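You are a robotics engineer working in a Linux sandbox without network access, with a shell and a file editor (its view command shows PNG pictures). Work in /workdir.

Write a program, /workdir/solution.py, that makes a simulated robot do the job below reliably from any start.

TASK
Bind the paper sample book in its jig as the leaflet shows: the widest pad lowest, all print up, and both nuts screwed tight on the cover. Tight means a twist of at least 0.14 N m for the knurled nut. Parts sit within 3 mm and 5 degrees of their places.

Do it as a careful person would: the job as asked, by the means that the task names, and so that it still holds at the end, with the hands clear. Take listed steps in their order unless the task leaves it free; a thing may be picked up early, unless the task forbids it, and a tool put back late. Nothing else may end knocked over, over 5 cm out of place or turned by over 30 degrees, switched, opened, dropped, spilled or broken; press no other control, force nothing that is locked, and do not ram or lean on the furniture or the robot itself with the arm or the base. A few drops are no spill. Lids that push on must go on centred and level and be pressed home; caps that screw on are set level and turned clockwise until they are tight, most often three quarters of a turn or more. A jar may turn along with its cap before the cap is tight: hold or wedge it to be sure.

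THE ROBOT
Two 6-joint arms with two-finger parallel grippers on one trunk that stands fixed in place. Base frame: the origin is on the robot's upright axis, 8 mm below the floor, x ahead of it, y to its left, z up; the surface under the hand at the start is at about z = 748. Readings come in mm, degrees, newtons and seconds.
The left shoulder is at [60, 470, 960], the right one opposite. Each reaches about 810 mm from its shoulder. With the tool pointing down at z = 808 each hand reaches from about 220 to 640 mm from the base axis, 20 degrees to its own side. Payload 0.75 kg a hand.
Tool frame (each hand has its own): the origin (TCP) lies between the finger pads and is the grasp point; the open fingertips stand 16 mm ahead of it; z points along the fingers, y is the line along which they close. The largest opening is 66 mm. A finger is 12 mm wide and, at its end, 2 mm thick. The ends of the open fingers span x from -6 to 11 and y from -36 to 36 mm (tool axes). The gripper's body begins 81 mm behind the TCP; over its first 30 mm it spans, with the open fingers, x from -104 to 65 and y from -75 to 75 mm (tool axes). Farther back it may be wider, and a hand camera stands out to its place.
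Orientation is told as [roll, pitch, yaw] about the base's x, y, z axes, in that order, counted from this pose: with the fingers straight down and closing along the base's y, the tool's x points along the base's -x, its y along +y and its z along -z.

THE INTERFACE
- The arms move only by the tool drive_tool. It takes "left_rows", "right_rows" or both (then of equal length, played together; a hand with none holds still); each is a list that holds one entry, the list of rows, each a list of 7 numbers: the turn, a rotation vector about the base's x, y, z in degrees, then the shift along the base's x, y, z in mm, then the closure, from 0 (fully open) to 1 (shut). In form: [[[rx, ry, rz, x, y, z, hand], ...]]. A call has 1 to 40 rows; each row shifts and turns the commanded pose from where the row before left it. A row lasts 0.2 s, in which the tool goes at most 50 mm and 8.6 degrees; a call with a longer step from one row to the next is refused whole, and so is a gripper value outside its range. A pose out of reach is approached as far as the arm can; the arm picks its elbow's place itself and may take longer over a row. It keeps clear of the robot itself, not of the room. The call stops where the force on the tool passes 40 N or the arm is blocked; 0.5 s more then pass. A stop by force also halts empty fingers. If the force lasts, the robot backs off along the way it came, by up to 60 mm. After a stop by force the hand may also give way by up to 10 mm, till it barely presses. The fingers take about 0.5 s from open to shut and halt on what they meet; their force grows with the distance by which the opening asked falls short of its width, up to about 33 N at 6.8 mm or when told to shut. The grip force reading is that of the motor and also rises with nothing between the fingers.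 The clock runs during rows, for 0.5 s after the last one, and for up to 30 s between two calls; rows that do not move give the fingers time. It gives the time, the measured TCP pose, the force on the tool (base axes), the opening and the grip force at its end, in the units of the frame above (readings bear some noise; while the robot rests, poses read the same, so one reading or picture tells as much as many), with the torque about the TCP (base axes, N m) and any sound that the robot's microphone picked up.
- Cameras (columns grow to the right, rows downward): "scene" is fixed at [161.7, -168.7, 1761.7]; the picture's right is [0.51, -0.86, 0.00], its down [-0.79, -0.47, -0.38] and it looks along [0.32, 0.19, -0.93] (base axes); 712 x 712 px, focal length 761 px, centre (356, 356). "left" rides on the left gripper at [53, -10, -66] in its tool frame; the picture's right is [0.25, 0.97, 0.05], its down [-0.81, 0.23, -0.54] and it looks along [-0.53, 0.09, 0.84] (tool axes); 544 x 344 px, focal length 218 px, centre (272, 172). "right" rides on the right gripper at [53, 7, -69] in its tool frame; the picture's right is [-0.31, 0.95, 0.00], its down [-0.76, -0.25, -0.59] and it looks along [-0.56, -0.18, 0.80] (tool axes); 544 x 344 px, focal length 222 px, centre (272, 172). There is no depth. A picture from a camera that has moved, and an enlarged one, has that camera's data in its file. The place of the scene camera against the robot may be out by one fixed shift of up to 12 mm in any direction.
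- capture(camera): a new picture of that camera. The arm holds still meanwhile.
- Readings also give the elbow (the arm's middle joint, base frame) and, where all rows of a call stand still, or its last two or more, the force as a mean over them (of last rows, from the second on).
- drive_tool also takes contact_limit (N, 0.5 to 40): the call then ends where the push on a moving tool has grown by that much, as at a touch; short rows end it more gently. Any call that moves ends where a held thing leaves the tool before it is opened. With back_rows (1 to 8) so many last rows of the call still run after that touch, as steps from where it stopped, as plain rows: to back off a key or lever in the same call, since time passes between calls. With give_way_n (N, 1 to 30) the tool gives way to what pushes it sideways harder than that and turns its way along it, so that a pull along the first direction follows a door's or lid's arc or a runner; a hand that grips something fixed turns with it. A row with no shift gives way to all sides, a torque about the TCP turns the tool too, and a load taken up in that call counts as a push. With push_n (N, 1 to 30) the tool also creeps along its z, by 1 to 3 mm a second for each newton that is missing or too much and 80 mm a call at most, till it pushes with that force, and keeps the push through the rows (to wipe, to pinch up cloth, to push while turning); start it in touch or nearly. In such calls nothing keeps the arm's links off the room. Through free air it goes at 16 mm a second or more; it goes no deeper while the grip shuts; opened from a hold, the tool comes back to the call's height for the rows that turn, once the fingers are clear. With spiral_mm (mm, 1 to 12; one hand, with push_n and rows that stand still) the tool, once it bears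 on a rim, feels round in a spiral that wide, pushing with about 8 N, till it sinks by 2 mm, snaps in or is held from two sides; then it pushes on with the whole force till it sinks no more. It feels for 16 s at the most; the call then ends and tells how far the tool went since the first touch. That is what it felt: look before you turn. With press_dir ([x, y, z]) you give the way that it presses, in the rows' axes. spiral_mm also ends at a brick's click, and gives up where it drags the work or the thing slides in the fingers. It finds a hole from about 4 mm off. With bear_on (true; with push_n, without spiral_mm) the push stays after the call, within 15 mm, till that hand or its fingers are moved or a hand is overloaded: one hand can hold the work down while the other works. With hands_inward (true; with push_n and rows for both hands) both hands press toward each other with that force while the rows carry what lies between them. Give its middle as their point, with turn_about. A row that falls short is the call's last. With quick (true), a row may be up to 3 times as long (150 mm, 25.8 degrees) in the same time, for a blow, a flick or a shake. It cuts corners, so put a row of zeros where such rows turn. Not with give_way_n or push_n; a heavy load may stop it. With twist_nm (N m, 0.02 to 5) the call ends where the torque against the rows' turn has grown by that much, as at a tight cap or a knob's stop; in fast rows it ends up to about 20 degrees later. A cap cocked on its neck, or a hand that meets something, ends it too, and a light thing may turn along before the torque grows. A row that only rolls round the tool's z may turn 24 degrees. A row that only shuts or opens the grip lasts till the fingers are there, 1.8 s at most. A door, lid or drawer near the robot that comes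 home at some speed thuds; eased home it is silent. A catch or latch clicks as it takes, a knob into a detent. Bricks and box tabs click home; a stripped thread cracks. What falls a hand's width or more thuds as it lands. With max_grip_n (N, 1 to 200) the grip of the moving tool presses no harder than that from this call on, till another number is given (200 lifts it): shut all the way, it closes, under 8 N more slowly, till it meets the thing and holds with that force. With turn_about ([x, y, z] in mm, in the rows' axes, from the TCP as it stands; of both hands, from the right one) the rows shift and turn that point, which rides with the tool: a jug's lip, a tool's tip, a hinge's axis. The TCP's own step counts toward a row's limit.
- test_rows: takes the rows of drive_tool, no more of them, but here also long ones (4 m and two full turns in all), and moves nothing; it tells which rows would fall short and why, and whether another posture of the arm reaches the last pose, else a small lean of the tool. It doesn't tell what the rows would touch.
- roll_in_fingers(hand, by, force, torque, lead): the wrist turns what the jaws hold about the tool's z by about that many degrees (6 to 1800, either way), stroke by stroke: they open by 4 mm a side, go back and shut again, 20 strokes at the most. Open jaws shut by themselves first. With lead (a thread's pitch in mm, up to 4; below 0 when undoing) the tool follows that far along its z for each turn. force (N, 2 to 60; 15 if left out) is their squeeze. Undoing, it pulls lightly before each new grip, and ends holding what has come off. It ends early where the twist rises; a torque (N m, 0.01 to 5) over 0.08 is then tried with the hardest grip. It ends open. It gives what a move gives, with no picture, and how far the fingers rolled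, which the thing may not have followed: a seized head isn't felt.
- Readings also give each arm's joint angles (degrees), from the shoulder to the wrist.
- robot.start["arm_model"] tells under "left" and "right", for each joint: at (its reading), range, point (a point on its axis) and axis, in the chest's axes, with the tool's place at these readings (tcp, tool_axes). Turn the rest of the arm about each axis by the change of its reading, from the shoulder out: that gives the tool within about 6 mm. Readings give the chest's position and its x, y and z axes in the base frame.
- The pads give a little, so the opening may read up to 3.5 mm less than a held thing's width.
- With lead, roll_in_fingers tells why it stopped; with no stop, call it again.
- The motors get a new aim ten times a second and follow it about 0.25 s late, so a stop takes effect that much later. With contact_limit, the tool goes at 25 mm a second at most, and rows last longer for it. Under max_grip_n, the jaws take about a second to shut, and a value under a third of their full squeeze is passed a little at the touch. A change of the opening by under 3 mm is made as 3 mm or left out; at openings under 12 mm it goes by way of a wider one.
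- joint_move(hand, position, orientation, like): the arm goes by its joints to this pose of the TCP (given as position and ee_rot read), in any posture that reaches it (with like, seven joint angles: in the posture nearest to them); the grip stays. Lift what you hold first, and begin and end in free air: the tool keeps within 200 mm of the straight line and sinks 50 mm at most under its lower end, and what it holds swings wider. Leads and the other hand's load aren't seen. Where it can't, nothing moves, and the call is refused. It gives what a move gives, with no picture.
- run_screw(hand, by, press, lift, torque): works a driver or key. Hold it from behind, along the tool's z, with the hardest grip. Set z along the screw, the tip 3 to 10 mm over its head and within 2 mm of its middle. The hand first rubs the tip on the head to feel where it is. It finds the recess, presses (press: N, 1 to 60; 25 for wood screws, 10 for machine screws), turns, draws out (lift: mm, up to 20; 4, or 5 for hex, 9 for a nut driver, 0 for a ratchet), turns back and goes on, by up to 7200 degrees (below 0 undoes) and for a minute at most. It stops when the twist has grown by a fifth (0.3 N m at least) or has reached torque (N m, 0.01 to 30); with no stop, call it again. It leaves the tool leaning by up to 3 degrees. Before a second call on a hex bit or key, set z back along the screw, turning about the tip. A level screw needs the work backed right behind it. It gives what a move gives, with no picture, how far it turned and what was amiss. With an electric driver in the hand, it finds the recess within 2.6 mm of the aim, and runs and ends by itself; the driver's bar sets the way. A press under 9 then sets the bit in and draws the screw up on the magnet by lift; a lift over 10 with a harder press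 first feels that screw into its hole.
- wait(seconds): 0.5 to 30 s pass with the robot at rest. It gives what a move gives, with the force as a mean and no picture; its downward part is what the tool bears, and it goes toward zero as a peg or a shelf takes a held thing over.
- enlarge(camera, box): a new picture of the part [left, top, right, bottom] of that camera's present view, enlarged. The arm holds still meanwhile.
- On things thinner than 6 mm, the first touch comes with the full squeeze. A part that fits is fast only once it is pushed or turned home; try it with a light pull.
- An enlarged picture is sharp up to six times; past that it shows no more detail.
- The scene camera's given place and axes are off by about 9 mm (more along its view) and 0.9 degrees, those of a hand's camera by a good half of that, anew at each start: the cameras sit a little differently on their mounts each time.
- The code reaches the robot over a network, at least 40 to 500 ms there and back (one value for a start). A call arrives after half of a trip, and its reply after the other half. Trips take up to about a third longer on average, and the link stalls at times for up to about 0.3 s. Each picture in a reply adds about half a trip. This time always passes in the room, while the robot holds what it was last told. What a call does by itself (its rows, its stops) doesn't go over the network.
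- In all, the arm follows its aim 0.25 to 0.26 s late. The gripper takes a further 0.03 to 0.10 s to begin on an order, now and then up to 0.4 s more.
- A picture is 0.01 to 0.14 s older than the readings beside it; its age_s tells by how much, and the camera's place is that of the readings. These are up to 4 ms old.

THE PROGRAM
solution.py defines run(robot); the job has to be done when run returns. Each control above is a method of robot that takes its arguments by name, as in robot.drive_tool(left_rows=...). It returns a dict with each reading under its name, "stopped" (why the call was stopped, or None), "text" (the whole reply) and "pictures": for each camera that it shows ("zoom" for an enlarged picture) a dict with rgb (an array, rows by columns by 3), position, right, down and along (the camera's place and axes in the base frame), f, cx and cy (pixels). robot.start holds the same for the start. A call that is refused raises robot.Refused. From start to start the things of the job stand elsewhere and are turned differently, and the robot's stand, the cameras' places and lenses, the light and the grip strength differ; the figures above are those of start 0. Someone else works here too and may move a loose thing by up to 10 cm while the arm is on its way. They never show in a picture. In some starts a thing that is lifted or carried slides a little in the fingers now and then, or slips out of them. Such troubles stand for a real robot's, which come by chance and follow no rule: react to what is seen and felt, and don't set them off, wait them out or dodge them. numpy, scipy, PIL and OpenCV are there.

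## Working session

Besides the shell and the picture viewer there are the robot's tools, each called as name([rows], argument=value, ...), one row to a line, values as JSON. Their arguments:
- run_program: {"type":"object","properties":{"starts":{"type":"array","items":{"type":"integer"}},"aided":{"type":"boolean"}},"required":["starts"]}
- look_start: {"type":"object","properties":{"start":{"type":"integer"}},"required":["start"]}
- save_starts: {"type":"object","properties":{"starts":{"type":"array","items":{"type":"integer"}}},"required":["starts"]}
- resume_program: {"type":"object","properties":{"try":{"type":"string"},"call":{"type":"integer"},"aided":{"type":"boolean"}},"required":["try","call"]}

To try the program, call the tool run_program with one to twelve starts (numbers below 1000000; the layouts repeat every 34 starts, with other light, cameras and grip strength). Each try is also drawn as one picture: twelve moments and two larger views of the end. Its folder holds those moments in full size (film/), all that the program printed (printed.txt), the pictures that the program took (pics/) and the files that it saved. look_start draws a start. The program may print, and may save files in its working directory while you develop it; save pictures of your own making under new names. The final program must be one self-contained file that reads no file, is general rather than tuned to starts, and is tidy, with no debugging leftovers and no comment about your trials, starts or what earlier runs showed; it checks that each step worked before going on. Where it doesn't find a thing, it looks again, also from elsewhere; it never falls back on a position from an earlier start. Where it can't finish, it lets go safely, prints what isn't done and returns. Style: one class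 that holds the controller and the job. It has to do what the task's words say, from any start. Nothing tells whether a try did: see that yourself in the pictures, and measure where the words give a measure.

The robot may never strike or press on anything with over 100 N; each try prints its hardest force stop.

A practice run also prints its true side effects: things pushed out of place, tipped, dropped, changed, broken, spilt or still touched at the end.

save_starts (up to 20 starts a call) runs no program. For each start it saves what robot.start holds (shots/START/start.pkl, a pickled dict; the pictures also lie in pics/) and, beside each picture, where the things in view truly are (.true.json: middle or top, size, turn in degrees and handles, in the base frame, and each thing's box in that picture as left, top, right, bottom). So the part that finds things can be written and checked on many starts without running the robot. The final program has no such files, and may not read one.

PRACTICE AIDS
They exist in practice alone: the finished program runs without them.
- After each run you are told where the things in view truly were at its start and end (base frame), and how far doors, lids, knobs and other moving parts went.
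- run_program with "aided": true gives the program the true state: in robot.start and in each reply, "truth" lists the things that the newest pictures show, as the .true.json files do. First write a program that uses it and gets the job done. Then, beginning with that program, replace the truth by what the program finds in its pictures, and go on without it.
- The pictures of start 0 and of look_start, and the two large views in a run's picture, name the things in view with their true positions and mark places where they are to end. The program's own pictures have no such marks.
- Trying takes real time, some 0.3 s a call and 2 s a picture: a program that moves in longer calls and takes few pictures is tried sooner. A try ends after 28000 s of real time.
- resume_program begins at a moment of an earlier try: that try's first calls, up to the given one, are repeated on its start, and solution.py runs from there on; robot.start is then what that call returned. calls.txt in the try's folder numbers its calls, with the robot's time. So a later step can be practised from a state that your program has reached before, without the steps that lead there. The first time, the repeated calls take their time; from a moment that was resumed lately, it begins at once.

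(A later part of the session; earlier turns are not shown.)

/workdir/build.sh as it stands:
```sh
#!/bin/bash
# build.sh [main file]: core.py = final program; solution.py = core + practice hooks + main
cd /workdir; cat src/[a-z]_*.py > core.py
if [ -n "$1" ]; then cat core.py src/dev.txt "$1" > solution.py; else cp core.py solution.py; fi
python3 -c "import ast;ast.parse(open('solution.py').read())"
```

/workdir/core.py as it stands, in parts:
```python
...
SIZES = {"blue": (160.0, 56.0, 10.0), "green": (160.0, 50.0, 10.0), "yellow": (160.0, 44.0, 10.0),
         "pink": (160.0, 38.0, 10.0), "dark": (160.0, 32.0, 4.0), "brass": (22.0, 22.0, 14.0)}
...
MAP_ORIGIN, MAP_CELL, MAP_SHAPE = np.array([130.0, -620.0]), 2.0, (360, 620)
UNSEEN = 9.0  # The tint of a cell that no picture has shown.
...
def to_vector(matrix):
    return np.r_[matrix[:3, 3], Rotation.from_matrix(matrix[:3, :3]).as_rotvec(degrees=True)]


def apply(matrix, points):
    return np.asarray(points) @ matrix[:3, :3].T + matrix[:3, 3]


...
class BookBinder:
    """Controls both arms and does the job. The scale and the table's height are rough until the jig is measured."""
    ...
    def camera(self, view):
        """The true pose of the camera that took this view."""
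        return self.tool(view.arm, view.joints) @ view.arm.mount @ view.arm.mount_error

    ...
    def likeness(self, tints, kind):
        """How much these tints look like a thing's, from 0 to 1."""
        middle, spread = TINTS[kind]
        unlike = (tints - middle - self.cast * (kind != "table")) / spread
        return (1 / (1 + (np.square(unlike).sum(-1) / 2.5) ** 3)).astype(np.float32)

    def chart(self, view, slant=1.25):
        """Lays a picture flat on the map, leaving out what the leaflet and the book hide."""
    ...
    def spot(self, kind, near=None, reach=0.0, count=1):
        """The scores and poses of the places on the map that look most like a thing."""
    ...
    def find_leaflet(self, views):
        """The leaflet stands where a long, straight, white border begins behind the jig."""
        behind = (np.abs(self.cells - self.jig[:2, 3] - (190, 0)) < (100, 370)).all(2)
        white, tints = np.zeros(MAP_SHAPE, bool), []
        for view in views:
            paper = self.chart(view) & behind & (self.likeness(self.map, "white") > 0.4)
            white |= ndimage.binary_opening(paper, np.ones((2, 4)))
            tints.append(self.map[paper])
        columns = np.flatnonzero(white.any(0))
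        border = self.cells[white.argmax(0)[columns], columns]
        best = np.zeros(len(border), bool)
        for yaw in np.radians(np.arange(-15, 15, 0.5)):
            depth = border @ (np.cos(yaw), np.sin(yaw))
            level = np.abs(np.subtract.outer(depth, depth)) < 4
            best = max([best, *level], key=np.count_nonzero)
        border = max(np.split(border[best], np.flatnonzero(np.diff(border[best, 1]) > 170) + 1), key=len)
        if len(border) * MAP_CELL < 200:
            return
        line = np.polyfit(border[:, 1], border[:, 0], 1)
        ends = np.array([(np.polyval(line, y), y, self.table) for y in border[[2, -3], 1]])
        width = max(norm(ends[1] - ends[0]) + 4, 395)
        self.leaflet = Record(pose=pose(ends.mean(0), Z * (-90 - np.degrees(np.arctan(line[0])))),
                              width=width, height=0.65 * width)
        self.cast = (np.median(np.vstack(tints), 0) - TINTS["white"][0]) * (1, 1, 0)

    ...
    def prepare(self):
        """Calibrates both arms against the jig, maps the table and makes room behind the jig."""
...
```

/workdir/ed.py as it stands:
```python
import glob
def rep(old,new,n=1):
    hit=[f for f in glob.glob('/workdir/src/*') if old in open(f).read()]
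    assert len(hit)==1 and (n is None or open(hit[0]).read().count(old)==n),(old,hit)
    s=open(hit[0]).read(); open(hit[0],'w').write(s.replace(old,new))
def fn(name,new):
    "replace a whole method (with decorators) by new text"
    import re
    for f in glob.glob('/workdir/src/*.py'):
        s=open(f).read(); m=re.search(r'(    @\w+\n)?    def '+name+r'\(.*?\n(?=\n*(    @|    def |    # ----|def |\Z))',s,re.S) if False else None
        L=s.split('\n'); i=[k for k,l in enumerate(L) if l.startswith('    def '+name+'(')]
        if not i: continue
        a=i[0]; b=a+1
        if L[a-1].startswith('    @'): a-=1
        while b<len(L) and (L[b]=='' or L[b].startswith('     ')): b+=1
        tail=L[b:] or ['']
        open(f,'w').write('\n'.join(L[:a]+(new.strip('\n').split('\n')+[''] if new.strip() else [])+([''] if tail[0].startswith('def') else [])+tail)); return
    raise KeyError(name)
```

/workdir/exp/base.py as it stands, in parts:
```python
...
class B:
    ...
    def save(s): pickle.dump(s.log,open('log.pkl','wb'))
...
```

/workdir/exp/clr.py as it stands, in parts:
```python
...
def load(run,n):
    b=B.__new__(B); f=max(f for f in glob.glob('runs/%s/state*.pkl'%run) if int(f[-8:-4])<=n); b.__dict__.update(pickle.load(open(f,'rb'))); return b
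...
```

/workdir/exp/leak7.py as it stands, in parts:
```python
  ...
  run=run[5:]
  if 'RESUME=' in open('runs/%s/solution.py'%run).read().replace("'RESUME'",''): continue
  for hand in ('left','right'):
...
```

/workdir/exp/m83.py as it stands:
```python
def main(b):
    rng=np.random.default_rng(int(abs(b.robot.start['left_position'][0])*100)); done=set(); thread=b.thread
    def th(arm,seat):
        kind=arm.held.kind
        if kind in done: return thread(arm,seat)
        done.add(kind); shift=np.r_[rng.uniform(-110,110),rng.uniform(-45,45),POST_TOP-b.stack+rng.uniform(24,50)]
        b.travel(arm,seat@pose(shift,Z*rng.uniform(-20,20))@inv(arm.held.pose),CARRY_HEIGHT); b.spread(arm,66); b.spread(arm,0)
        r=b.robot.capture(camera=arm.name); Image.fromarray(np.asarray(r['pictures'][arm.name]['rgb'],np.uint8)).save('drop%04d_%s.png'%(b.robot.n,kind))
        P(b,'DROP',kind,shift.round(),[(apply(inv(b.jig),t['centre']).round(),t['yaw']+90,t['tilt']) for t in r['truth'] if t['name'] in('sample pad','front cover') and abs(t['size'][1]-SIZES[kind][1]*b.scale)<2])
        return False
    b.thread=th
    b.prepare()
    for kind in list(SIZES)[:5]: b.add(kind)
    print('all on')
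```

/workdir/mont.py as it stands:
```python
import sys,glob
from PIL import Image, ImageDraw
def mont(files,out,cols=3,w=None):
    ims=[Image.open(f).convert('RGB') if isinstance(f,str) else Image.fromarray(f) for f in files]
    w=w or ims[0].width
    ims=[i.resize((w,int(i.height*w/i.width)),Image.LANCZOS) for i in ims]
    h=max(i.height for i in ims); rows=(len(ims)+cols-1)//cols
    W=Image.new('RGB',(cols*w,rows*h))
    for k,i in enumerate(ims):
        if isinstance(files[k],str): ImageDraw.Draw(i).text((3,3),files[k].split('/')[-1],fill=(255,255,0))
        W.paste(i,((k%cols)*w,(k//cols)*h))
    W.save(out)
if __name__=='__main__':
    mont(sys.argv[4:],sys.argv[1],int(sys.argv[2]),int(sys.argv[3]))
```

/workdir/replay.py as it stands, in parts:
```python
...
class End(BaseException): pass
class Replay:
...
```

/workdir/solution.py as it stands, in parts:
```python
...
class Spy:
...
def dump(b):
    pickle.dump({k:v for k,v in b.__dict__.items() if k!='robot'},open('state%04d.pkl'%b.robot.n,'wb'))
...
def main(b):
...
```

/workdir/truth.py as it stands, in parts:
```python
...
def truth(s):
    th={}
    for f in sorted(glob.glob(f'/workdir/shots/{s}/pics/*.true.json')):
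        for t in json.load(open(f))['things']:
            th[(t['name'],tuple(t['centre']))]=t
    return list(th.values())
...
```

```bash
cd /workdir && cat > exp/lf12.py <<'E'
import sys,os,pickle
sys.path.insert(0,'/workdir')
from replay import Replay,End
import core, numpy as np, cv2
from core import *
from PIL import Image
r=Replay(os.path.abspath(sys.argv[1]))
b=core.BookBinder(r)
fl=core.BookBinder.find_leaflet
def f(self,views):
    d={k:v for k,v in self.__dict__.items() if k!='robot'}
    pickle.dump((d,views),open('/tmp/lf.pkl','wb'))
    raise End(0)
core.BookBinder.find_leaflet=f
try: b.prepare()
except End as e: print(e)
E
python3 exp/lf12.py runs/053_start12; cat > exp/lf13.py <<'E'
import sys,os,pickle
sys.path.insert(0,'/workdir')
from core import *
from PIL import Image
d,views=pickle.load(open('/tmp/lf.pkl','rb'))
b=BookBinder.__new__(BookBinder); b.__dict__.update(d)
behind = (np.abs(b.cells - b.jig[:2, 3] - (190, 0)) < (100, 370)).all(2)
white=np.zeros(MAP_SHAPE,bool)
ims=[]
for v in views:
    seen=b.chart(v)
    paper=seen&behind&(b.likeness(b.map,'white')>.4)
    white|=ndimage.binary_opening(paper,np.ones((2,4)))
    t=b.map[seen&behind]; 
    if len(t): 
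        br=t[t[:,2]>np.percentile(t[:,2],97)]
        print(v.arm.name,b.camera(v)[:3,3].round(),paper.sum(),np.median(br,0).round(2),v.arm.table_tint.round(2))
    ims.append(v.rgb.astype(np.uint8))
Image.fromarray(np.vstack([np.hstack(ims[-6:-3]),np.hstack(ims[-3:])])).save('pics/a.png')
Image.fromarray((white*200+behind*50).astype(np.uint8)[::-1,::-1]).save('pics/b.png')
print(b.jig[:3,3])
E
python3 exp/lf13.py
```

```text
0
right [ 384. -120. 1081.] 220 [0.08 0.52 0.58] [-0.07 -0.09  4.91]
left [ 386.  120. 1091.] 457 [0.3  0.17 0.6 ] [-0.09 -0.16  4.79]
right [ 450. -362. 1091.] 2230 [0.09 0.17 0.63] [-0.07 -0.09  4.91]
left [ 456.  360. 1089.] 1244 [0.09 0.22 0.59] [-0.09 -0.16  4.79]
right [ 521. -371. 1093.] 989 [0.09 0.17 0.59] [-0.07 -0.09  4.91]
left [ 527.  370. 1090.] 694 [0.12 0.64 0.58] [-0.09 -0.16  4.79]
[509.89991183   9.44519878 750.54042032]
```

View /workdir/pics/a.png

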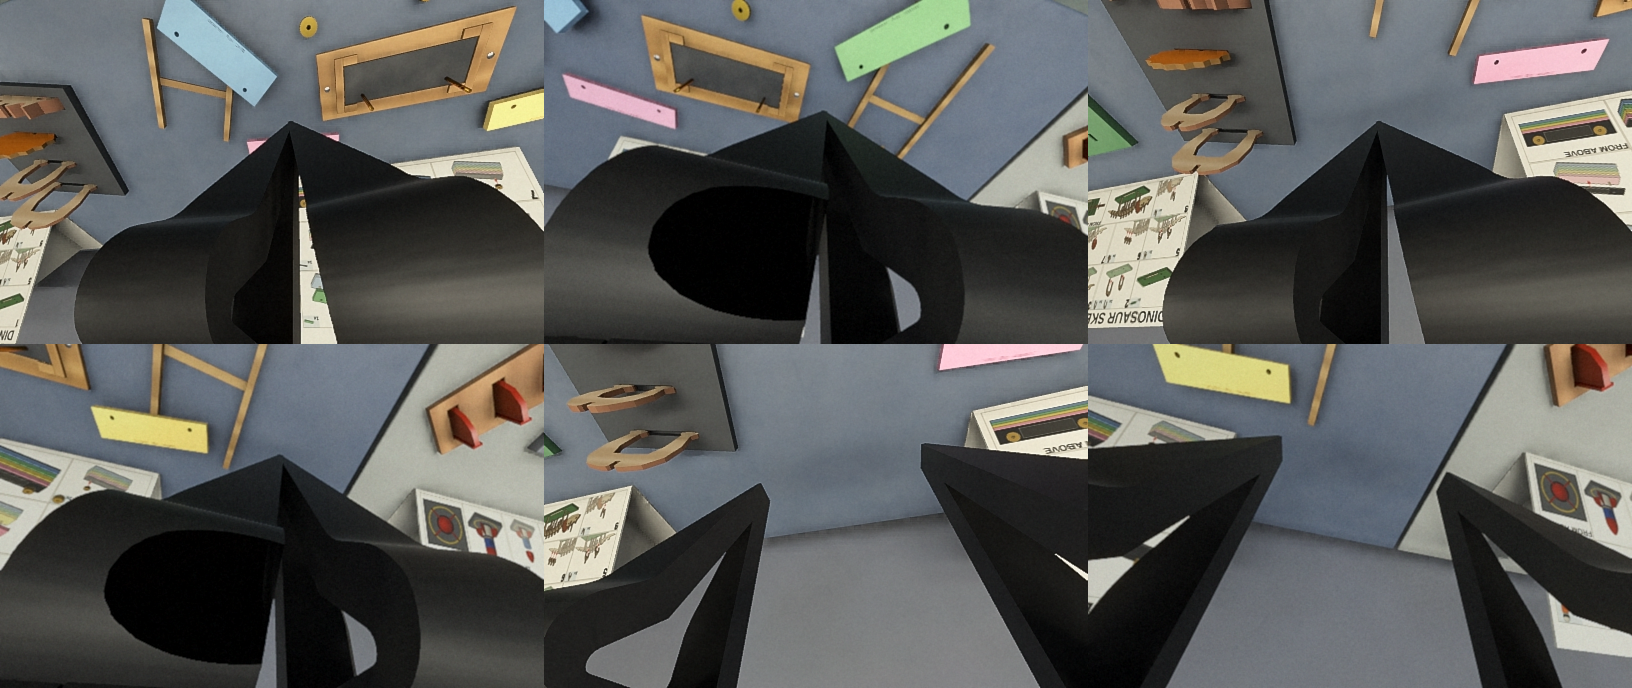

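View /workdir/pics/b.png

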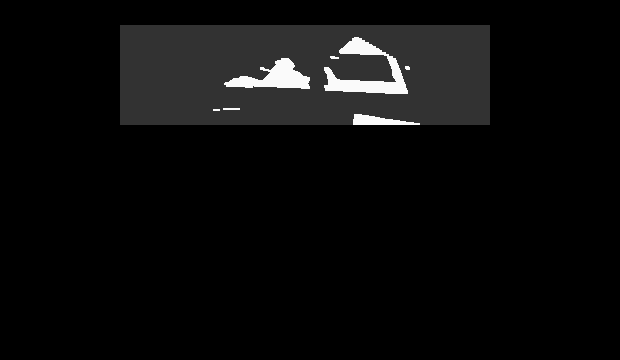

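```bash
cd /workdir && cat > exp/lf12.py <<'E'
import sys,os,pickle
sys.path.insert(0,'/workdir')
from replay import Replay,End
import core
def f(self,views):
    d={k:v for k,v in self.__dict__.items() if k!='robot'}
    for v in views: v.rgb=v.rgb.astype('uint8')
    pickle.dump((d,views),open('/tmp/lf/%s.pkl'%os.path.basename(run),'wb'))
    raise End('ok')
core.BookBinder.find_leaflet=f
os.makedirs('/tmp/lf',exist_ok=True)
for run in sys.argv[1:]:
    try:
        r=Replay(os.path.abspath(run)); b=core.BookBinder(r); b.prepare()
    except (End,Exception) as e:
        if str(e)!='ok': print(run,repr(e)[:60])
E
ls -d runs/04[4-9]* runs/053* | wc -l; time (ls -d runs/04[4-9]* runs/053* | OMP_NUM_THREADS=1 timeout 560 xargs -P2 -n4 python3 exp/lf12.py 2>&1 | grep -v fell | tail -20); ls /tmp/lf | wc -l
```

```text
54
runs/045_start23 KeyError('left')
runs/046_start23 KeyError('left')
runs/044_start9 End(50)
51
real	4m9.763s
user	7m55.719s
sys	0m10.091s
```

```bash
cd /workdir && cp core.py /tmp/core_old.py && python3 - <<'E'
from ed import *
rep('''        columns = np.flatnonzero(white.any(0))
        border = self.cells[white.argmax(0)[columns], columns]
''','''        white = ndimage.binary_closing(white, np.ones((9, 1)))
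        border = self.cells[np.nonzero((white > np.roll(white, 1, 0)).T)[::-1]]
''')
E
./build.sh exp/m83.py; cat > exp/lf13.py <<'E'
import sys,os,pickle,glob
sys.path[:0]=['/workdir','/tmp']
import core,core_old,numpy as np
for f in sorted(glob.glob('/tmp/lf/*.pkl')):
    out=[]
    for M in (core_old,core):
        d,views=pickle.load(open(f,'rb'))
        for v in views: v.rgb=v.rgb.astype('float32')
        b=M.BookBinder.__new__(M.BookBinder); b.__dict__.update(d)
        b.find_leaflet(views)
        out.append(None if b.leaflet is None else np.r_[core.to_vector(core.inv(b.jig)@b.leaflet.pose)[[0,1,5]],b.leaflet.width].round(0))
    print(f[8:-4],*([out[1]] if out[0] is not None and np.abs(out[0]-out[1]).max()<2 else out),end=' ; ')
E
python3 exp/lf13.py
```

```text
044_start1 [-41. 165.  -0. 418.] ; 044_start103 [-42. 164.  -0. 418.] ; 044_start117 [  1. 150.  -0. 448.] ; 044_start131 [-24. 143.  -1. 397.] ; 044_start20 [ 53. 142.   1. 450.] ; 044_start22 [-82. 165.  -1. 403.] ; 044_start23 [ -0. 147.   0. 452.] ; 044_start25 [ -2. 160.  -0. 395.] ; 044_start30 [ -3. 161.   2. 403.] ; 044_start33 [ 30. 155.  -1. 408.] ; 044_start42 [ 90. 134.   3. 428.] ; 047_start20 [ 52. 142.   1. 452.] ; 047_start200 [-50. 162.   2. 395.] ; 047_start201 [ -0. 154.   0. 424.] ; 047_start202 [ 18. 140.  -4. 395.] ; 047_start203 [ 28. 155.  -1. 410.] ; 047_start204 [ -1. 149.   0. 444.] ; 047_start205 [-43. 165.  -0. 416.] ; 047_start206 [  0. 157.  -0. 414.] ; 047_start208 [  1. 152.   0. 444.] ; 047_start209 [ 19. 158.   1. 418.] ; 047_start23 [ -0. 147.   0. 452.] ; 047_start42 [ 90. 134.   3. 428.] ; 048_start201 [ -0. 154.   0. 424.] ; 048_start210 [  5. 146.   0. 421.] ; 048_start211 [  9. 161.  -1. 420.] ; 048_start212 [ 90. 133.   3. 426.] ; 048_start213 [  0. 154.   0.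 420.] ; 048_start214 [ 14. 170.  -1. 404.] ; 048_start215 [-44. 137.  -0. 441.] ; 048_start216 [  1. 159.  -0. 395.] ; 049_start201 [ -0. 154.   0. 424.] ; 049_start217 [ 44. 142.   3. 430.] ; 049_start218 [ -5. 146.   1. 439.] ; 049_start219 [  2. 148.   0. 450.] ; 049_start220 [  0. 155.   0. 424.] ; 049_start221 [ -1. 152.   0. 436.] ; 049_start222 [  4. 155.  -1. 420.] ; 049_start223 [-39. 145.  -2. 422.] ; 049_start224 [ 53. 142.   1. 452.] ; 049_start225 [ 43. 157.  -4. 396.] ; 049_start226 [-80. 166.  -1. 401.] ; 049_start227 [  1. 148.  -0. 450.] ; 053_start10 [ 13. 169.  -1. 406.] ; 053_start12 None [ 15. 161.  -0. 395.] ; 053_start19 [-40. 145.  -2. 422.] ; 053_start2 [ -0. 157.   0. 412.] ; 053_start23 [  1. 147.   0. 450.] ; 053_start4 [ -2. 151.  -0. 440.] ; 053_start5 [ 20. 158.   1. 416.] ; 053_start6 [  3. 145.  -0. 421.] ; 
```

```bash
cd /workdir && cat > exp/lf14.py <<'E'
import sys,os,pickle,glob
sys.path[:0]=['/workdir','/tmp']
import core,numpy as np
from core import *
R=[]
for f in sorted(glob.glob('/tmp/lf/*.pkl')):
    d,views=pickle.load(open(f,'rb'))
    for v in views: v.rgb=v.rgb.astype('float32')
    b=BookBinder.__new__(BookBinder); b.__dict__.update(d)
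    b.find_leaflet(views)
    b.map[:] = UNSEEN
    for slant, view in product((1.4, 0.8), views): b.chart(view, slant)
    s=[[x[0] for x in b.spot(k,count=3)] for k in SIZES]
    R.append((f[8:-4],[x[0] for x in s[:5]]+[s[5][1]],[x[1] for x in s[:5]]+[s[5][2]]))
for i,k in enumerate(SIZES):
    print(k,[(r[0],round(float(r[1][i]),2),round(float(r[2][i]),2)) for r in sorted(R,key=lambda r:r[1][i])[:4]])
E
python3 exp/lf14.py
```

```text
blue [('049_start224', 0.32, 0.26), ('049_start223', 0.68, 0.27), ('049_start218', 0.7, 0.26), ('047_start204', 0.71, 0.26)]
green [('053_start19', 0.69, 0.29), ('053_start12', 0.81, 0.32), ('048_start216', 0.84, 0.36), ('044_start131', 0.87, 0.45)]
yellow [('053_start12', 0.74, 0.28), ('049_start223', 0.76, 0.27), ('047_start203', 0.81, 0.32), ('047_start206', 0.84, 0.33)]
pink [('053_start4', 0.64, 0.3), ('044_start20', 0.83, 0.35), ('049_start221', 0.85, 0.39), ('047_start20', 0.86, 0.35)]
dark [('048_start215', 0.59, 0.59), ('049_start225', 0.59, 0.51), ('053_start10', 0.63, 0.63), ('044_start20', 0.66, 0.61)]
brass [('049_start222', 0.52, 0.5), ('048_start212', 0.54, 0.53), ('049_start217', 0.58, 0.53), ('053_start6', 0.6, 0.55)]
```

```bash
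cd /workdir && cat exp/m83.py; for s in 5 6 19 23; do echo == $s; grep -a -E "PLAN|PICK|DRAWN|DROP|FLIP|survey|ADDED|!!|SEAT|ASIDE" runs/053_start$s/log.txt | cut -c1-170 | tail -n 22; done
```

```text
def main(b):
    rng=np.random.default_rng(int(abs(b.robot.start['left_position'][0])*100)); done=set(); thread=b.thread
    def th(arm,seat):
        kind=arm.held.kind
        if kind in done: return thread(arm,seat)
        done.add(kind); shift=np.r_[rng.uniform(-110,110),rng.uniform(-45,45),POST_TOP-b.stack+rng.uniform(24,50)]
        b.travel(arm,seat@pose(shift,Z*rng.uniform(-20,20))@inv(arm.held.pose),CARRY_HEIGHT); b.spread(arm,66); b.spread(arm,0)
        r=b.robot.capture(camera=arm.name); Image.fromarray(np.asarray(r['pictures'][arm.name]['rgb'],np.uint8)).save('drop%04d_%s.png'%(b.robot.n,kind))
        P(b,'DROP',kind,shift.round(),[(apply(inv(b.jig),t['centre']).round(),t['yaw']+90,t['tilt']) for t in r['truth'] if t['name'] in('sample pad','front cover') and abs(t['size'][1]-SIZES[kind][1]*b.scale)<2])
        return False
    b.thread=th
    b.prepare()
    for kind in list(SIZES)[:5]: b.add(kind)
    print('all on')
== 5
[466 825s] survey; leaflet [643.49  66.   742.28  -0.    -0.   -91.02] 416.0658551446117
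[471 838s] PLAN yellow [474.73   3.23 770.9   17.11  11.52 -69.33] left lean 30 e -63 flip 0 cost 2.91 direct
[493 875s] PICK yellow True 42.2 [-0.49 -0.91 -0.21  0.2  -0.04 -1.03]
[527 913s] SEAT yellow [-0.3  -0.33  0.25  0.38  0.09  0.14]
[527 913s] ADDED yellow
[532 922s] PLAN pink [374.37  98.37 743.66  -0.36  -0.33  78.82] left lean 15 e 0 flip 0 cost 0.14 direct
[545 942s] PICK pink True 36.2 [-1.08  0.36 -0.64 -0.    0.39 -0.23]
[549 952s] DROP pink [10. 27. 55.] [(array([10., 45., 30.]), 14.0, 24)]
[558 965s] SEAT pink None
[579 1010s] survey; leaflet [643.49  66.   742.28  -0.    -0.   -91.02] 416.0658551446117
[585 1028s] PLAN pink [534.33  79.89 776.11   7.69  24.56 -73.59] left lean 35 e -36 flip 0 cost 4.54 direct
[598 1044s] PICK pink True 36.2 [ 1.26  0.03  2.34  0.3   0.18 -0.37]
[644 1097s] SEAT pink [-1.22 -1.03 -0.06  0.79  0.18 -0.02]
[644 1097s] ADDED pink
[651 1110s] PLAN dark [609.92 184.48 743.63  -1.93  -1.57  83.57] left lean 10 e 18 flip 1 cost 4.40 [360.   100.   742.93   0.     0.    87.64]
[667 1132s] PICK dark True 30.4 [-1.08 -0.21 -0.58  0.72 -0.09  0.68]
[683 1157s] PLAN dark [357.47  99.71 743.08   0.64   0.28  87.51] left lean 15 e 0 flip 0 cost 0.13 direct
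[696 1177s] PICK dark True 30.4 [-0.61  0.63 -0.57  1.68  0.2   0.15]
[700 1187s] DROP dark [82. 17. 57.] [(array([94.,  6., 35.]), 10.0, 30)]
[709 1201s] SEAT dark None
[762 1318s] survey; leaflet [643.49  66.   742.28  -0.    -0.   -91.02] 416.0658551446117
[838 1459s] survey; leaflet [643.49  66.   742.28  -0.    -0.   -91.02] 416.0658551446117
== 6
[479 912s] SEAT yellow None
[506 973s] survey; leaflet [580.03 -21.   745.54  -0.    -0.   -97.12] 421.2210220214713
[511 987s] PLAN yellow [501.18  33.25 751.49  -9.7   10.87 -98.12] left lean 35 e -45 flip 0 cost 4.80 direct
   !! 525 drive_tool stopped in row 7 (left hand): the held thing left the tool; the commanded pose is now the measured one []
[528 1025s] PICK yellow False 55.2 
[533 1032s] PLAN yellow [499.6   37.29 753.38 -12.51  14.84 -96.54] left lean 30 e -63 flip 0 cost 5.19 direct
[536 1038s] PICK yellow False 66.1 
[543 1050s] PLAN yellow [552.68  -7.53 746.2    0.37  -0.25 -91.17] left lean 30 e -63 flip 0 cost 5.41 direct
   !! 555 drive_tool stopped in row 7 (left hand): the held thing left the tool; the commanded pose is now the measured one []
[558 1076s] PICK yellow False 54.9 
[563 1083s] PLAN yellow [552.84  -5.12 746.03   0.09  -0.41 -91.33] left lean 30 e -54 flip 0 cost 5.35 direct
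[578 1106s] PICK yellow True 42.6 [-0.16 -2.85 -5.6  -0.67  0.55 -2.41]
[726 1309s] SEAT yellow None
[735 1326s] PLAN yellow [ 427.69   74.85  770.65  -13.98  -14.23 -111.38] left lean 10 e -63 flip 0 cost 2.73 direct
[748 1346s] PICK yellow True 42.3 [-0.75  0.96 -1.12  0.02 -0.11  1.22]
[781 1391s] ASIDE yellow
[798 1420s] PLAN yellow [300.37  75.32 747.18  -0.86   1.16 -97.55] left lean 15 e -9 flip 0 cost 0.36 direct
[812 1443s] PICK yellow True 42.3 [ 0.49 -0.29  1.04  0.24 -0.12 -0.13]
[987 1684s] ASIDE yellow
[1003 1712s] PLAN yellow [337.76 150.89 746.82  -0.72   0.62 -97.27] left lean 15 e 0 flip 0 cost 0.41 direct
[1017 1734s] PICK yellow True 42.3 [-0.28 -0.24  1.12  0.07 -0.06  0.34]
[1200 1986s] ASIDE yellow
== 19
[439 721s] ADDED green
[444 731s] PLAN yellow [ 510.4   290.17  755.56    3.95   10.57 -155.34] left lean 20 e -18 flip 0 cost 1.29 direct
[458 748s] PICK yellow True 42.9 [ 0.01  0.25  2.85  0.25 -0.52  0.3 ]
[462 755s] DROP yellow [-100.   -8.   82.] [(array([-93., -23.,  34.]), 38.0, 26)]
[471 767s] SEAT yellow None
[492 810s] survey; leaflet [638.56  73.   743.53   0.     0.   -89.76] 422.003688795884
[498 828s] PLAN yellow [472.74 115.01 779.47   0.61 -25.69 -49.  ] left lean 20 e -36 flip 1 cost 3.87 [540.   400.   743.87   0.     0.   -28.  ]
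[512 852s] PICK yellow True 42.9 [-0.36  0.23  0.98 -0.12  0.03  0.73]
[529 878s] PLAN yellow [541.11 400.48 746.09   0.97  -0.16 -28.1 ] left lean 15 e -9 flip 0 cost 0.56 direct
[543 894s] PICK yellow True 42.9 [-0.06  0.03  0.3  -0.34 -0.19 -0.52]
[592 948s] SEAT yellow [ 1.22  1.51  0.76 -0.42 -0.08 -0.11]
[592 948s] ADDED yellow
[598 963s] PLAN pink [ 480.51 -322.83  753.36    6.14    3.32  -75.73] right lean -30 e 36 flip 0 cost 2.49 direct
[612 985s] PICK pink True 36.9 [-1.3  -0.48  0.7  -0.3   0.29  0.68]
   !! 614 drive_tool None ['heard: thud']
[616 992s] DROP pink [65. 41. 56.] [(array([62., 53.,  7.]), 2.0, 24)]
[625 1008s] SEAT pink None
[646 1050s] survey; leaflet [638.56  73.   743.53   0.     0.   -89.76] 422.003688795884
[651 1062s] PLAN pink [548.69 -36.01 751.5  -18.35  17.6  -86.57] left lean -35 e -63 flip 0 cost inf direct
[670 1097s] DRAWN pink
[730 1195s] survey; leaflet [638.56  73.   743.53   0.     0.   -89.76] 422.003688795884
[779 1289s] survey; leaflet [638.56  73.   743.53   0.     0.   -89.76] 422.003688795884
== 23
[152 330s] PICK blue True 52.1 [ 0.19  0.26 -0.52 -0.41  0.41  0.41]
[197 387s] SEAT blue [-0.37  0.83  0.2   0.68  0.12 -0.09]
[197 387s] ADDED blue
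[202 398s] PLAN green [334.29 320.3  754.74   0.73   0.91 125.04] left lean 15 e -9 flip 0 cost 1.20 direct
[224 437s] PICK green True 46.4 [-0.3   0.04  1.44  0.18  0.18  0.31]
[228 447s] DROP green [-70. -17.  90.] [(array([-96., -54.,   6.]), -3.0, 19)]
[237 461s] SEAT green None
[258 509s] survey; leaflet [615.78  39.   742.11   0.     0.   -87.37] 450.4719806118171
[264 529s] PLAN green [412.87 122.05 750.44  13.91 -14.92 -92.31] left lean 5 e -36 flip 0 cost 1.41 direct
[279 552s] PICK green True 46.4 [ 1.1   0.41 -1.55 -1.31  0.61  0.74]
[321 606s] SEAT green [0.71 1.51 0.14 0.99 0.09 0.07]
[321 606s] ADDED green
[326 616s] PLAN yellow [353.98  47.23 742.91  -1.2    0.91 -51.46] left lean -10 e 0 flip 1 cost 0.77 direct
[340 640s] PICK yellow True 40.7 [-0.24 -0.02  0.12 -0.   -0.02  0.19]
[344 647s] DROP yellow [-9. 14. 81.] [(array([-6., 72., -1.]), 3.0, 180)]
[353 661s] SEAT yellow None
[374 711s] survey; leaflet [615.78  39.   742.11   0.     0.   -87.37] 450.4719806118171
   !! 395 drive_tool stopped in row 3 (left hand): the force on the tool passed its limit at 40 N (the readings are from after the stop); the commanded pose is now the me
[398 764s] DRAWN yellow
[413 786s] FLIP yellow None
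[461 877s] survey; leaflet [615.78  39.   742.11   0.     0.   -87.37] 450.4719806118171
[497 950s] survey; leaflet [615.78  39.   742.11   0.     0.   -87.37] 450.4719806118171
```

```bash
cd /workdir && python3 mont.py pics/a.png 3 520 runs/053_start5/drop*dark.png runs/053_start6/drop*yellow.png runs/053_start19/drop*pink.png runs/053_start23/drop*yellow.png runs/053_start5/map0762.png runs/053_start19/map0730.png
```

```text
(no output)
```

View /workdir/pics/a.png

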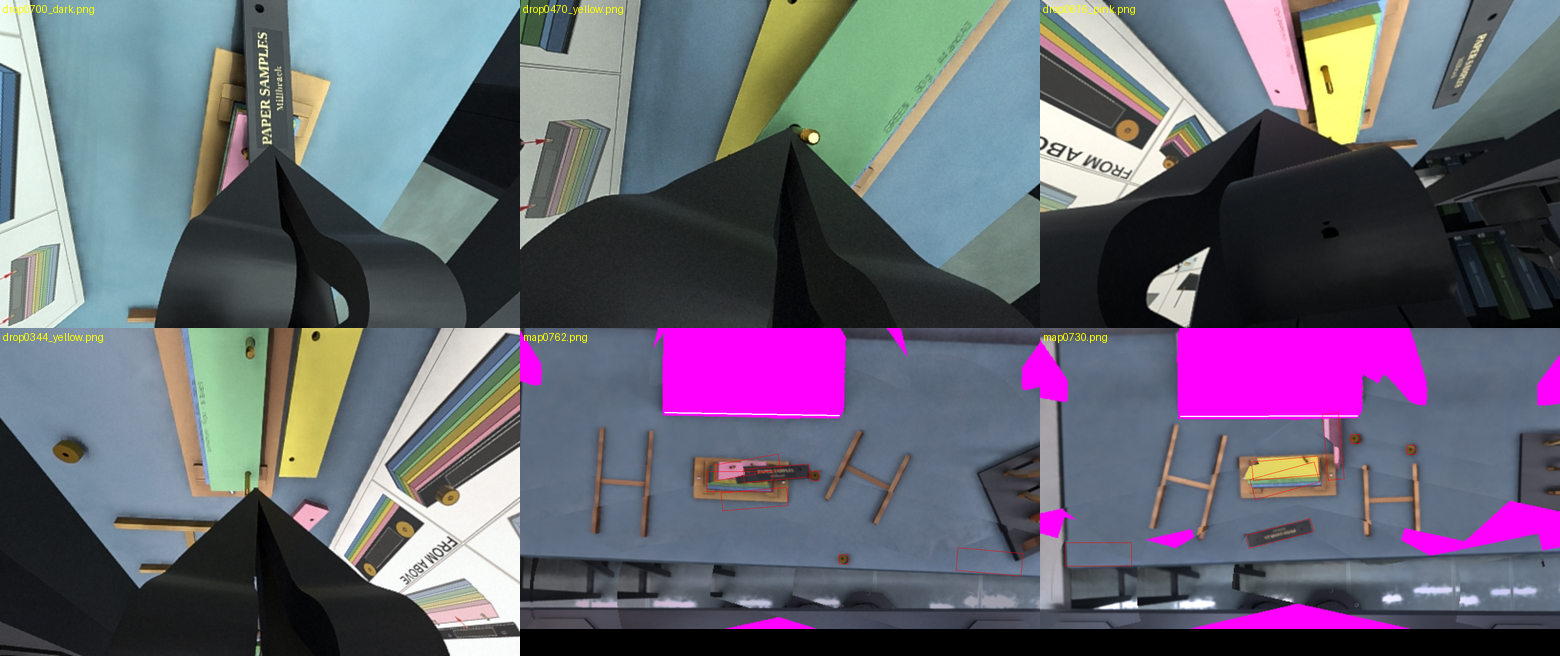

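```bash
cd /workdir && cat > exp/ms1.py <<'E'
import sys,os,pickle,importlib.util,copy
sys.path.insert(0,'/workdir')
from replay import Replay,End
import numpy as np
os.makedirs('/tmp/ms',exist_ok=True)
for run in sys.argv[1:]:
    run='/workdir/'+run; name=os.path.basename(run)
    sp=importlib.util.spec_from_file_location('S',run+'/solution.py'); S=importlib.util.module_from_spec(sp); sp.loader.exec_module(S)
    os.makedirs('/tmp/rp_'+name,exist_ok=True); os.chdir('/tmp/rp_'+name); S.LOG[0]=open('log.txt','w'); S.dump=lambda b:None
    S.BookBinder.fit=S._fit; S.savemap=lambda *a:None
    b=S.BookBinder(S.Spy(Replay(run))); m=b.measure; out=[]
    def ms(kind,place,views):
        r=m(kind,place,views)
        if kind!='brass':
            t=[t for t in b.robot.truth.values() if t['name'] in('sample pad','front cover') and abs(t['size'][1]-S.SIZES[kind][1]*b.scale)<2]
            out.append(dict(n=b.robot.n,kind=kind,place=place,jig=b.jig,scale=b.scale,table=b.table,stack=b.stack,cast=b.cast,truth=t,result=r.pose,share=r.share,
              views=[(dict(rgb=v.rgb.astype('uint8'),free=v.free,focal=v.focal,centre=v.centre,tint=v.arm.table_tint),c) for v,c in views]))
        return r
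    b.measure=ms
    try: S.main(b)
    except (End,Exception) as e: print(name,repr(e)[:50],len(b.robot.r.R))
    pickle.dump(out,open('/tmp/ms/%s.pkl'%name,'wb'))
E
time (ls -d runs/053* | grep -v start12 | OMP_NUM_THREADS=1 timeout 570 xargs -P2 -n1 python3 exp/ms1.py 2>&1 | grep -v fell | tail -20); ls /tmp/ms
```

```text
all on
053_start19 RuntimeError('the pink pad was not found') 808
all on
053_start23 RuntimeError('the yellow pad was not found') 525
all on
053_start5 RuntimeError('the front cover was not found') 896
053_start6 RuntimeError('there is no place for the yellow pad 1201
053_start10.pkl
053_start19.pkl
053_start2.pkl
053_start23.pkl
053_start4.pkl
053_start5.pkl
053_start6.pkl
real	5m14.922s
user	9m22.379s
sys	0m16.584s
```

```bash
cd /workdir; cat > exp/ms2.py <<'E'
import sys,os,pickle,glob
sys.path[:0]=['/workdir']
from core import *
np.set_printoptions(precision=0,suppress=True)
for f in sorted(glob.glob('/tmp/ms/*.pkl')):
    print(f)
    for d in pickle.load(open(f,'rb')):
        t=d['truth'][-1]; c=np.array(t['centre'])
        dist=norm(c[:2]-d['place'][:2,3]); err=norm(apply(d['result'],Z*SIZES[d['kind']][2]/2)-c)
        if d['share']<.75 or err>8: print('  ',d['n'],d['kind'],'true',apply(inv(d['jig']),c),'tilt',t['tilt'],'spot dist %.0f dyaw %.0f'%(dist,(to_vector(d['place'])[5]-t['yaw']+90)%180-90),'share %.2f err %.0f'%(d['share'],err))
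E
python3 exp/ms2.py
```

```text
/tmp/ms/053_start10.pkl
   634 dark true [-285.    5.    5.] tilt 7 spot dist 5 dyaw 3 share 0.75 err 8
   667 dark true [109. -14.   8.] tilt 25 spot dist 485 dyaw -87 share 0.35 err 488
   672 dark true [109. -14.   8.] tilt 25 spot dist 485 dyaw -87 share 0.39 err 497
   677 dark true [109. -14.   8.] tilt 25 spot dist 485 dyaw -87 share 0.43 err 496
/tmp/ms/053_start19.pkl
   151 blue true [ 17. -25.  13.] tilt 0 spot dist 248 dyaw -74 share 0.21 err 253
   156 blue true [ 17. -25.  13.] tilt 0 spot dist 242 dyaw -79 share 0.18 err 250
   161 blue true [ 17. -25.  13.] tilt 0 spot dist 236 dyaw 86 share 0.30 err 230
   166 blue true [ 17. -25.  13.] tilt 0 spot dist 285 dyaw 11 share 0.29 err 301
   171 blue true [ 17. -25.  13.] tilt 0 spot dist 283 dyaw 11 share 0.26 err 290
   176 blue true [ 17. -25.  13.] tilt 0 spot dist 283 dyaw 11 share 0.29 err 278
   181 blue true [ 17. -25.  13.] tilt 0 spot dist 149 dyaw 11 share 0.32 err 150
   186 blue true [ 17. -25.  13.] tilt 0 spot dist 149 dyaw 11 share 0.31 err 152
   191 blue true [ 17. -25.  13.] tilt 0 spot dist 149 dyaw 11 share 0.33 err 153
   196 blue true [ 17. -25.  13.] tilt 0 spot dist 493 dyaw 11 share 0.33 err 498
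   201 blue true [ 17. -25.  13.] tilt 0 spot dist 493 dyaw 6 share 0.31 err 500
   206 blue true [ 17. -25.  13.] tilt 0 spot dist 493 dyaw 6 share 0.31 err 500
   677 pink true [117.  94.  14.] tilt 90 spot dist 37 dyaw -2 share 0.27 err 41
   682 pink true [117.  94.  14.] tilt 90 spot dist 37 dyaw -2 share 0.26 err 41
   687 pink true [117.  94.  14.] tilt 90 spot dist 37 dyaw -2 share 0.26 err 42
   692 pink true [117.  94.  14.] tilt 90 spot dist 37 dyaw -2 share 0.24 err 49
   697 pink true [117.  94.  14.] tilt 90 spot dist 37 dyaw -2 share 0.31 err 35
   704 pink true [117.  94.  14.] tilt 90 spot dist 35 dyaw -2 share 0.30 err 50
   709 pink true [117.  94.  14.] tilt 90 spot dist 27 dyaw -2 share 0.22 err 34
   736 pink true [117.  94.  14.] tilt 90 spot dist 33 dyaw -2 share 0.38 err 36
   741 pink true [117.  94.  14.] tilt 90 spot dist 37 dyaw -2 share 0.33 err 35
   746 pink true [117.  94.  14.] tilt 90 spot dist 37 dyaw -2 share 0.42 err 41
   753 pink true [117.  94.  14.] tilt 90 spot dist 35 dyaw -2 share 0.33 err 35
   758 pink true [117.  94.  14.] tilt 90 spot dist 35 dyaw -2 share 0.36 err 34
   785 pink true [117.  94.  14.] tilt 90 spot dist 39 dyaw -2 share 0.34 err 39
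   790 pink true [117.  94.  14.] tilt 90 spot dist 37 dyaw -2 share 0.32 err 34
   795 pink true [117.  94.  14.] tilt 90 spot dist 37 dyaw -2 share 0.34 err 45
   802 pink true [117.  94.  14.] tilt 90 spot dist 35 dyaw -2 share 0.34 err 33
   807 pink true [117.  94.  14.] tilt 90 spot dist 35 dyaw -2 share 0.34 err 37
/tmp/ms/053_start2.pkl
   677 dark true [-99. -53.   2.] tilt 9 spot dist 449 dyaw -67 share 0.32 err 449
/tmp/ms/053_start23.pkl
   121 blue true [-63. -54.  10.] tilt 13 spot dist 192 dyaw -4 share 0.27 err 201
   126 blue true [-63. -54.  10.] tilt 13 spot dist 197 dyaw 1 share 0.27 err 205
   131 blue true [-63. -54.  10.] tilt 13 spot dist 203 dyaw -4 share 0.27 err 214
   403 yellow true [-13.  70.  15.] tilt 90 spot dist 10 dyaw 7 share 0.22 err 23
   408 yellow true [-13.  70.  15.] tilt 90 spot dist 8 dyaw 7 share 0.26 err 31
   413 yellow true [-13.  70.  15.] tilt 90 spot dist 10 dyaw 7 share 0.25 err 19
   418 yellow true [-13.  70.  15.] tilt 90 spot dist 6 dyaw 7 share 0.26 err 16
   423 yellow true [-13.  70.  15.] tilt 90 spot dist 11 dyaw 7 share 0.19 err 14
   428 yellow true [-13.  70.  15.] tilt 90 spot dist 5 dyaw 7 share 0.26 err 17
   435 yellow true [-13.  70.  15.] tilt 90 spot dist 11 dyaw 7 share 0.31 err 48
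   440 yellow true [-13.  70.  15.] tilt 90 spot dist 5 dyaw -8 share 0.32 err 24
   466 yellow true [-13.  70.  15.] tilt 90 spot dist 9 dyaw 7 share 0.31 err 23
   471 yellow true [-13.  70.  15.] tilt 90 spot dist 10 dyaw 7 share 0.31 err 23
   476 yellow true [-13.  70.  15.] tilt 90 spot dist 10 dyaw 7 share 0.30 err 23
   502 yellow true [-13.  70.  15.] tilt 90 spot dist 9 dyaw 7 share 0.26 err 22
   507 yellow true [-13.  70.  15.] tilt 90 spot dist 8 dyaw 7 share 0.29 err 27
   512 yellow true [-13.  70.  15.] tilt 90 spot dist 9 dyaw 7 share 0.24 err 20
   519 yellow true [-13.  70.  15.] tilt 90 spot dist 13 dyaw 7 share 0.31 err 21
   524 yellow true [-13.  70.  15.] tilt 90 spot dist 13 dyaw 7 share 0.30 err 23
/tmp/ms/053_start4.pkl
   120 blue true [92. -4.  9.] tilt 8 spot dist 286 dyaw 76 share 0.24 err 296
   127 blue true [92. -4.  9.] tilt 8 spot dist 391 dyaw -34 share 0.20 err 384
   132 blue true [92. -4.  9.] tilt 8 spot dist 395 dyaw -34 share 0.09 err 393
   139 blue true [92. -4.  9.] tilt 8 spot dist 413 dyaw -14 share 0.32 err 401
   144 blue true [92. -4.  9.] tilt 8 spot dist 415 dyaw -9 share 0.33 err 402
   149 blue true [92. -4.  9.] tilt 8 spot dist 412 dyaw -24 share 0.32 err 402
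   155 blue true [92. -4.  9.] tilt 8 spot dist 420 dyaw -19 share 0.33 err 424
   160 blue true [92. -4.  9.] tilt 8 spot dist 414 dyaw -14 share 0.33 err 425
   165 blue true [92. -4.  9.] tilt 8 spot dist 420 dyaw -19 share 0.33 err 423
   339 green true [-3. 19. 91.] tilt 0 spot dist 55 dyaw 6 share 0.97 err 107
   445 yellow true [-329.  117.    5.] tilt 6 spot dist 7 dyaw 2 share 0.96 err 9
   745 dark true [ 28. -61.  -1.] tilt 164 spot dist 573 dyaw 89 share 0.37 err 568
   752 dark true [ 28. -61.  -1.] tilt 164 spot dist 598 dyaw 29 share 0.13 err 613
   759 dark true [ 28. -61.  -1.] tilt 164 spot dist 586 dyaw 89 share 0.48 err 585
   766 dark true [ 28. -61.  -1.] tilt 164 spot dist 571 dyaw 89 share 0.43 err 570
/tmp/ms/053_start5.pkl
   149 blue true [ 89. -39.  12.] tilt 9 spot dist 386 dyaw 17 share 0.29 err 393
   154 blue true [ 89. -39.  12.] tilt 9 spot dist 373 dyaw 17 share 0.31 err 378
   159 blue true [ 89. -39.  12.] tilt 9 spot dist 367 dyaw 17 share 0.26 err 376
   165 blue true [ 89. -39.  12.] tilt 9 spot dist 292 dyaw 17 share 0.31 err 292
   170 blue true [ 89. -39.  12.] tilt 9 spot dist 295 dyaw 17 share 0.29 err 290
   179 blue true [ 89. -39.  12.] tilt 9 spot dist 528 dyaw 17 share 0.29 err 528
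   184 blue true [ 89. -39.  12.] tilt 9 spot dist 530 dyaw 17 share 0.31 err 543
   189 blue true [ 89. -39.  12.] tilt 9 spot dist 524 dyaw 17 share 0.31 err 535
   194 blue true [ 89. -39.  12.] tilt 9 spot dist 526 dyaw 17 share 0.35 err 523
   199 blue true [ 89. -39.  12.] tilt 9 spot dist 525 dyaw 17 share 0.35 err 525
   715 dark true [96.  4. 35.] tilt 30 spot dist 516 dyaw -80 share 0.35 err 518
   720 dark true [96.  4. 35.] tilt 30 spot dist 516 dyaw -80 share 0.36 err 515
   725 dark true [96.  4. 35.] tilt 30 spot dist 516 dyaw -80 share 0.29 err 515
   736 dark true [96.  4. 35.] tilt 30 spot dist 516 dyaw -80 share 0.38 err 515
   741 dark true [96.  4. 35.] tilt 30 spot dist 516 dyaw -80 share 0.37 err 517
   767 dark true [96.  4. 35.] tilt 30 spot dist 8 dyaw -5 share 0.28 err 43
   772 dark true [96.  4. 35.] tilt 30 spot dist 6 dyaw 15 share 0.23 err 32
   777 dark true [96.  4. 35.] tilt 30 spot dist 8 dyaw -5 share 0.34 err 31
   784 dark true [96.  4. 35.] tilt 30 spot dist 2 dyaw 5 share 0.45 err 9
   789 dark true [96.  4. 35.] tilt 30 spot dist 13 dyaw -10 share 0.33 err 44
   797 dark true [96.  4. 35.] tilt 30 spot dist 24 dyaw -5 share 0.32 err 29
   802 dark true [96.  4. 35.] tilt 30 spot dist 8 dyaw 10 share 0.25 err 35
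   807 dark true [96.  4. 35.] tilt 30 spot dist 516 dyaw -80 share 0.36 err 517
   812 dark true [96.  4. 35.] tilt 30 spot dist 516 dyaw -80 share 0.37 err 517
   817 dark true [96.  4. 35.] tilt 30 spot dist 516 dyaw -80 share 0.35 err 518
   843 dark true [96.  4. 35.] tilt 30 spot dist 9 dyaw 0 share 0.38 err 15
   848 dark true [96.  4. 35.] tilt 30 spot dist 3 dyaw 5 share 0.34 err 21
   853 dark true [96.  4. 35.] tilt 30 spot dist 12 dyaw -10 share 0.35 err 36
   859 dark true [96.  4. 35.] tilt 30 spot dist 516 dyaw -80 share 0.36 err 517
   864 dark true [96.  4. 35.] tilt 30 spot dist 516 dyaw -80 share 0.36 err 518
   869 dark true [96.  4. 35.] tilt 30 spot dist 516 dyaw -80 share 0.29 err 515
   877 dark true [96.  4. 35.] tilt 30 spot dist 8 dyaw -5 share 0.34 err 57
   882 dark true [96.  4. 35.] tilt 30 spot dist 8 dyaw 10 share 0.24 err 32
   890 dark true [96.  4. 35.] tilt 30 spot dist 10 dyaw -5 share 0.30 err 24
   895 dark true [96.  4. 35.] tilt 30 spot dist 10 dyaw 0 share 0.25 err 24
/tmp/ms/053_start6.pkl
   123 blue true [313. -94.   9.] tilt 7 spot dist 6 dyaw 1 share 0.98 err 9
   151 blue true [312. -98.   9.] tilt 7 spot dist 7 dyaw 2 share 0.99 err 9
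   182 blue true [  0. -47.   8.] tilt 17 spot dist 162 dyaw -58 share 0.09 err 162
   187 blue true [  0. -47.   8.] tilt 17 spot dist 153 dyaw -88 share 0.21 err 145
   194 blue true [  0. -47.   8.] tilt 17 spot dist 169 dyaw 87 share 0.17 err 168
   199 blue true [  0. -47.   8.] tilt 17 spot dist 167 dyaw 87 share 0.19 err 168
   204 blue true [  0. -47.   8.] tilt 17 spot dist 161 dyaw 87 share 0.19 err 157
```

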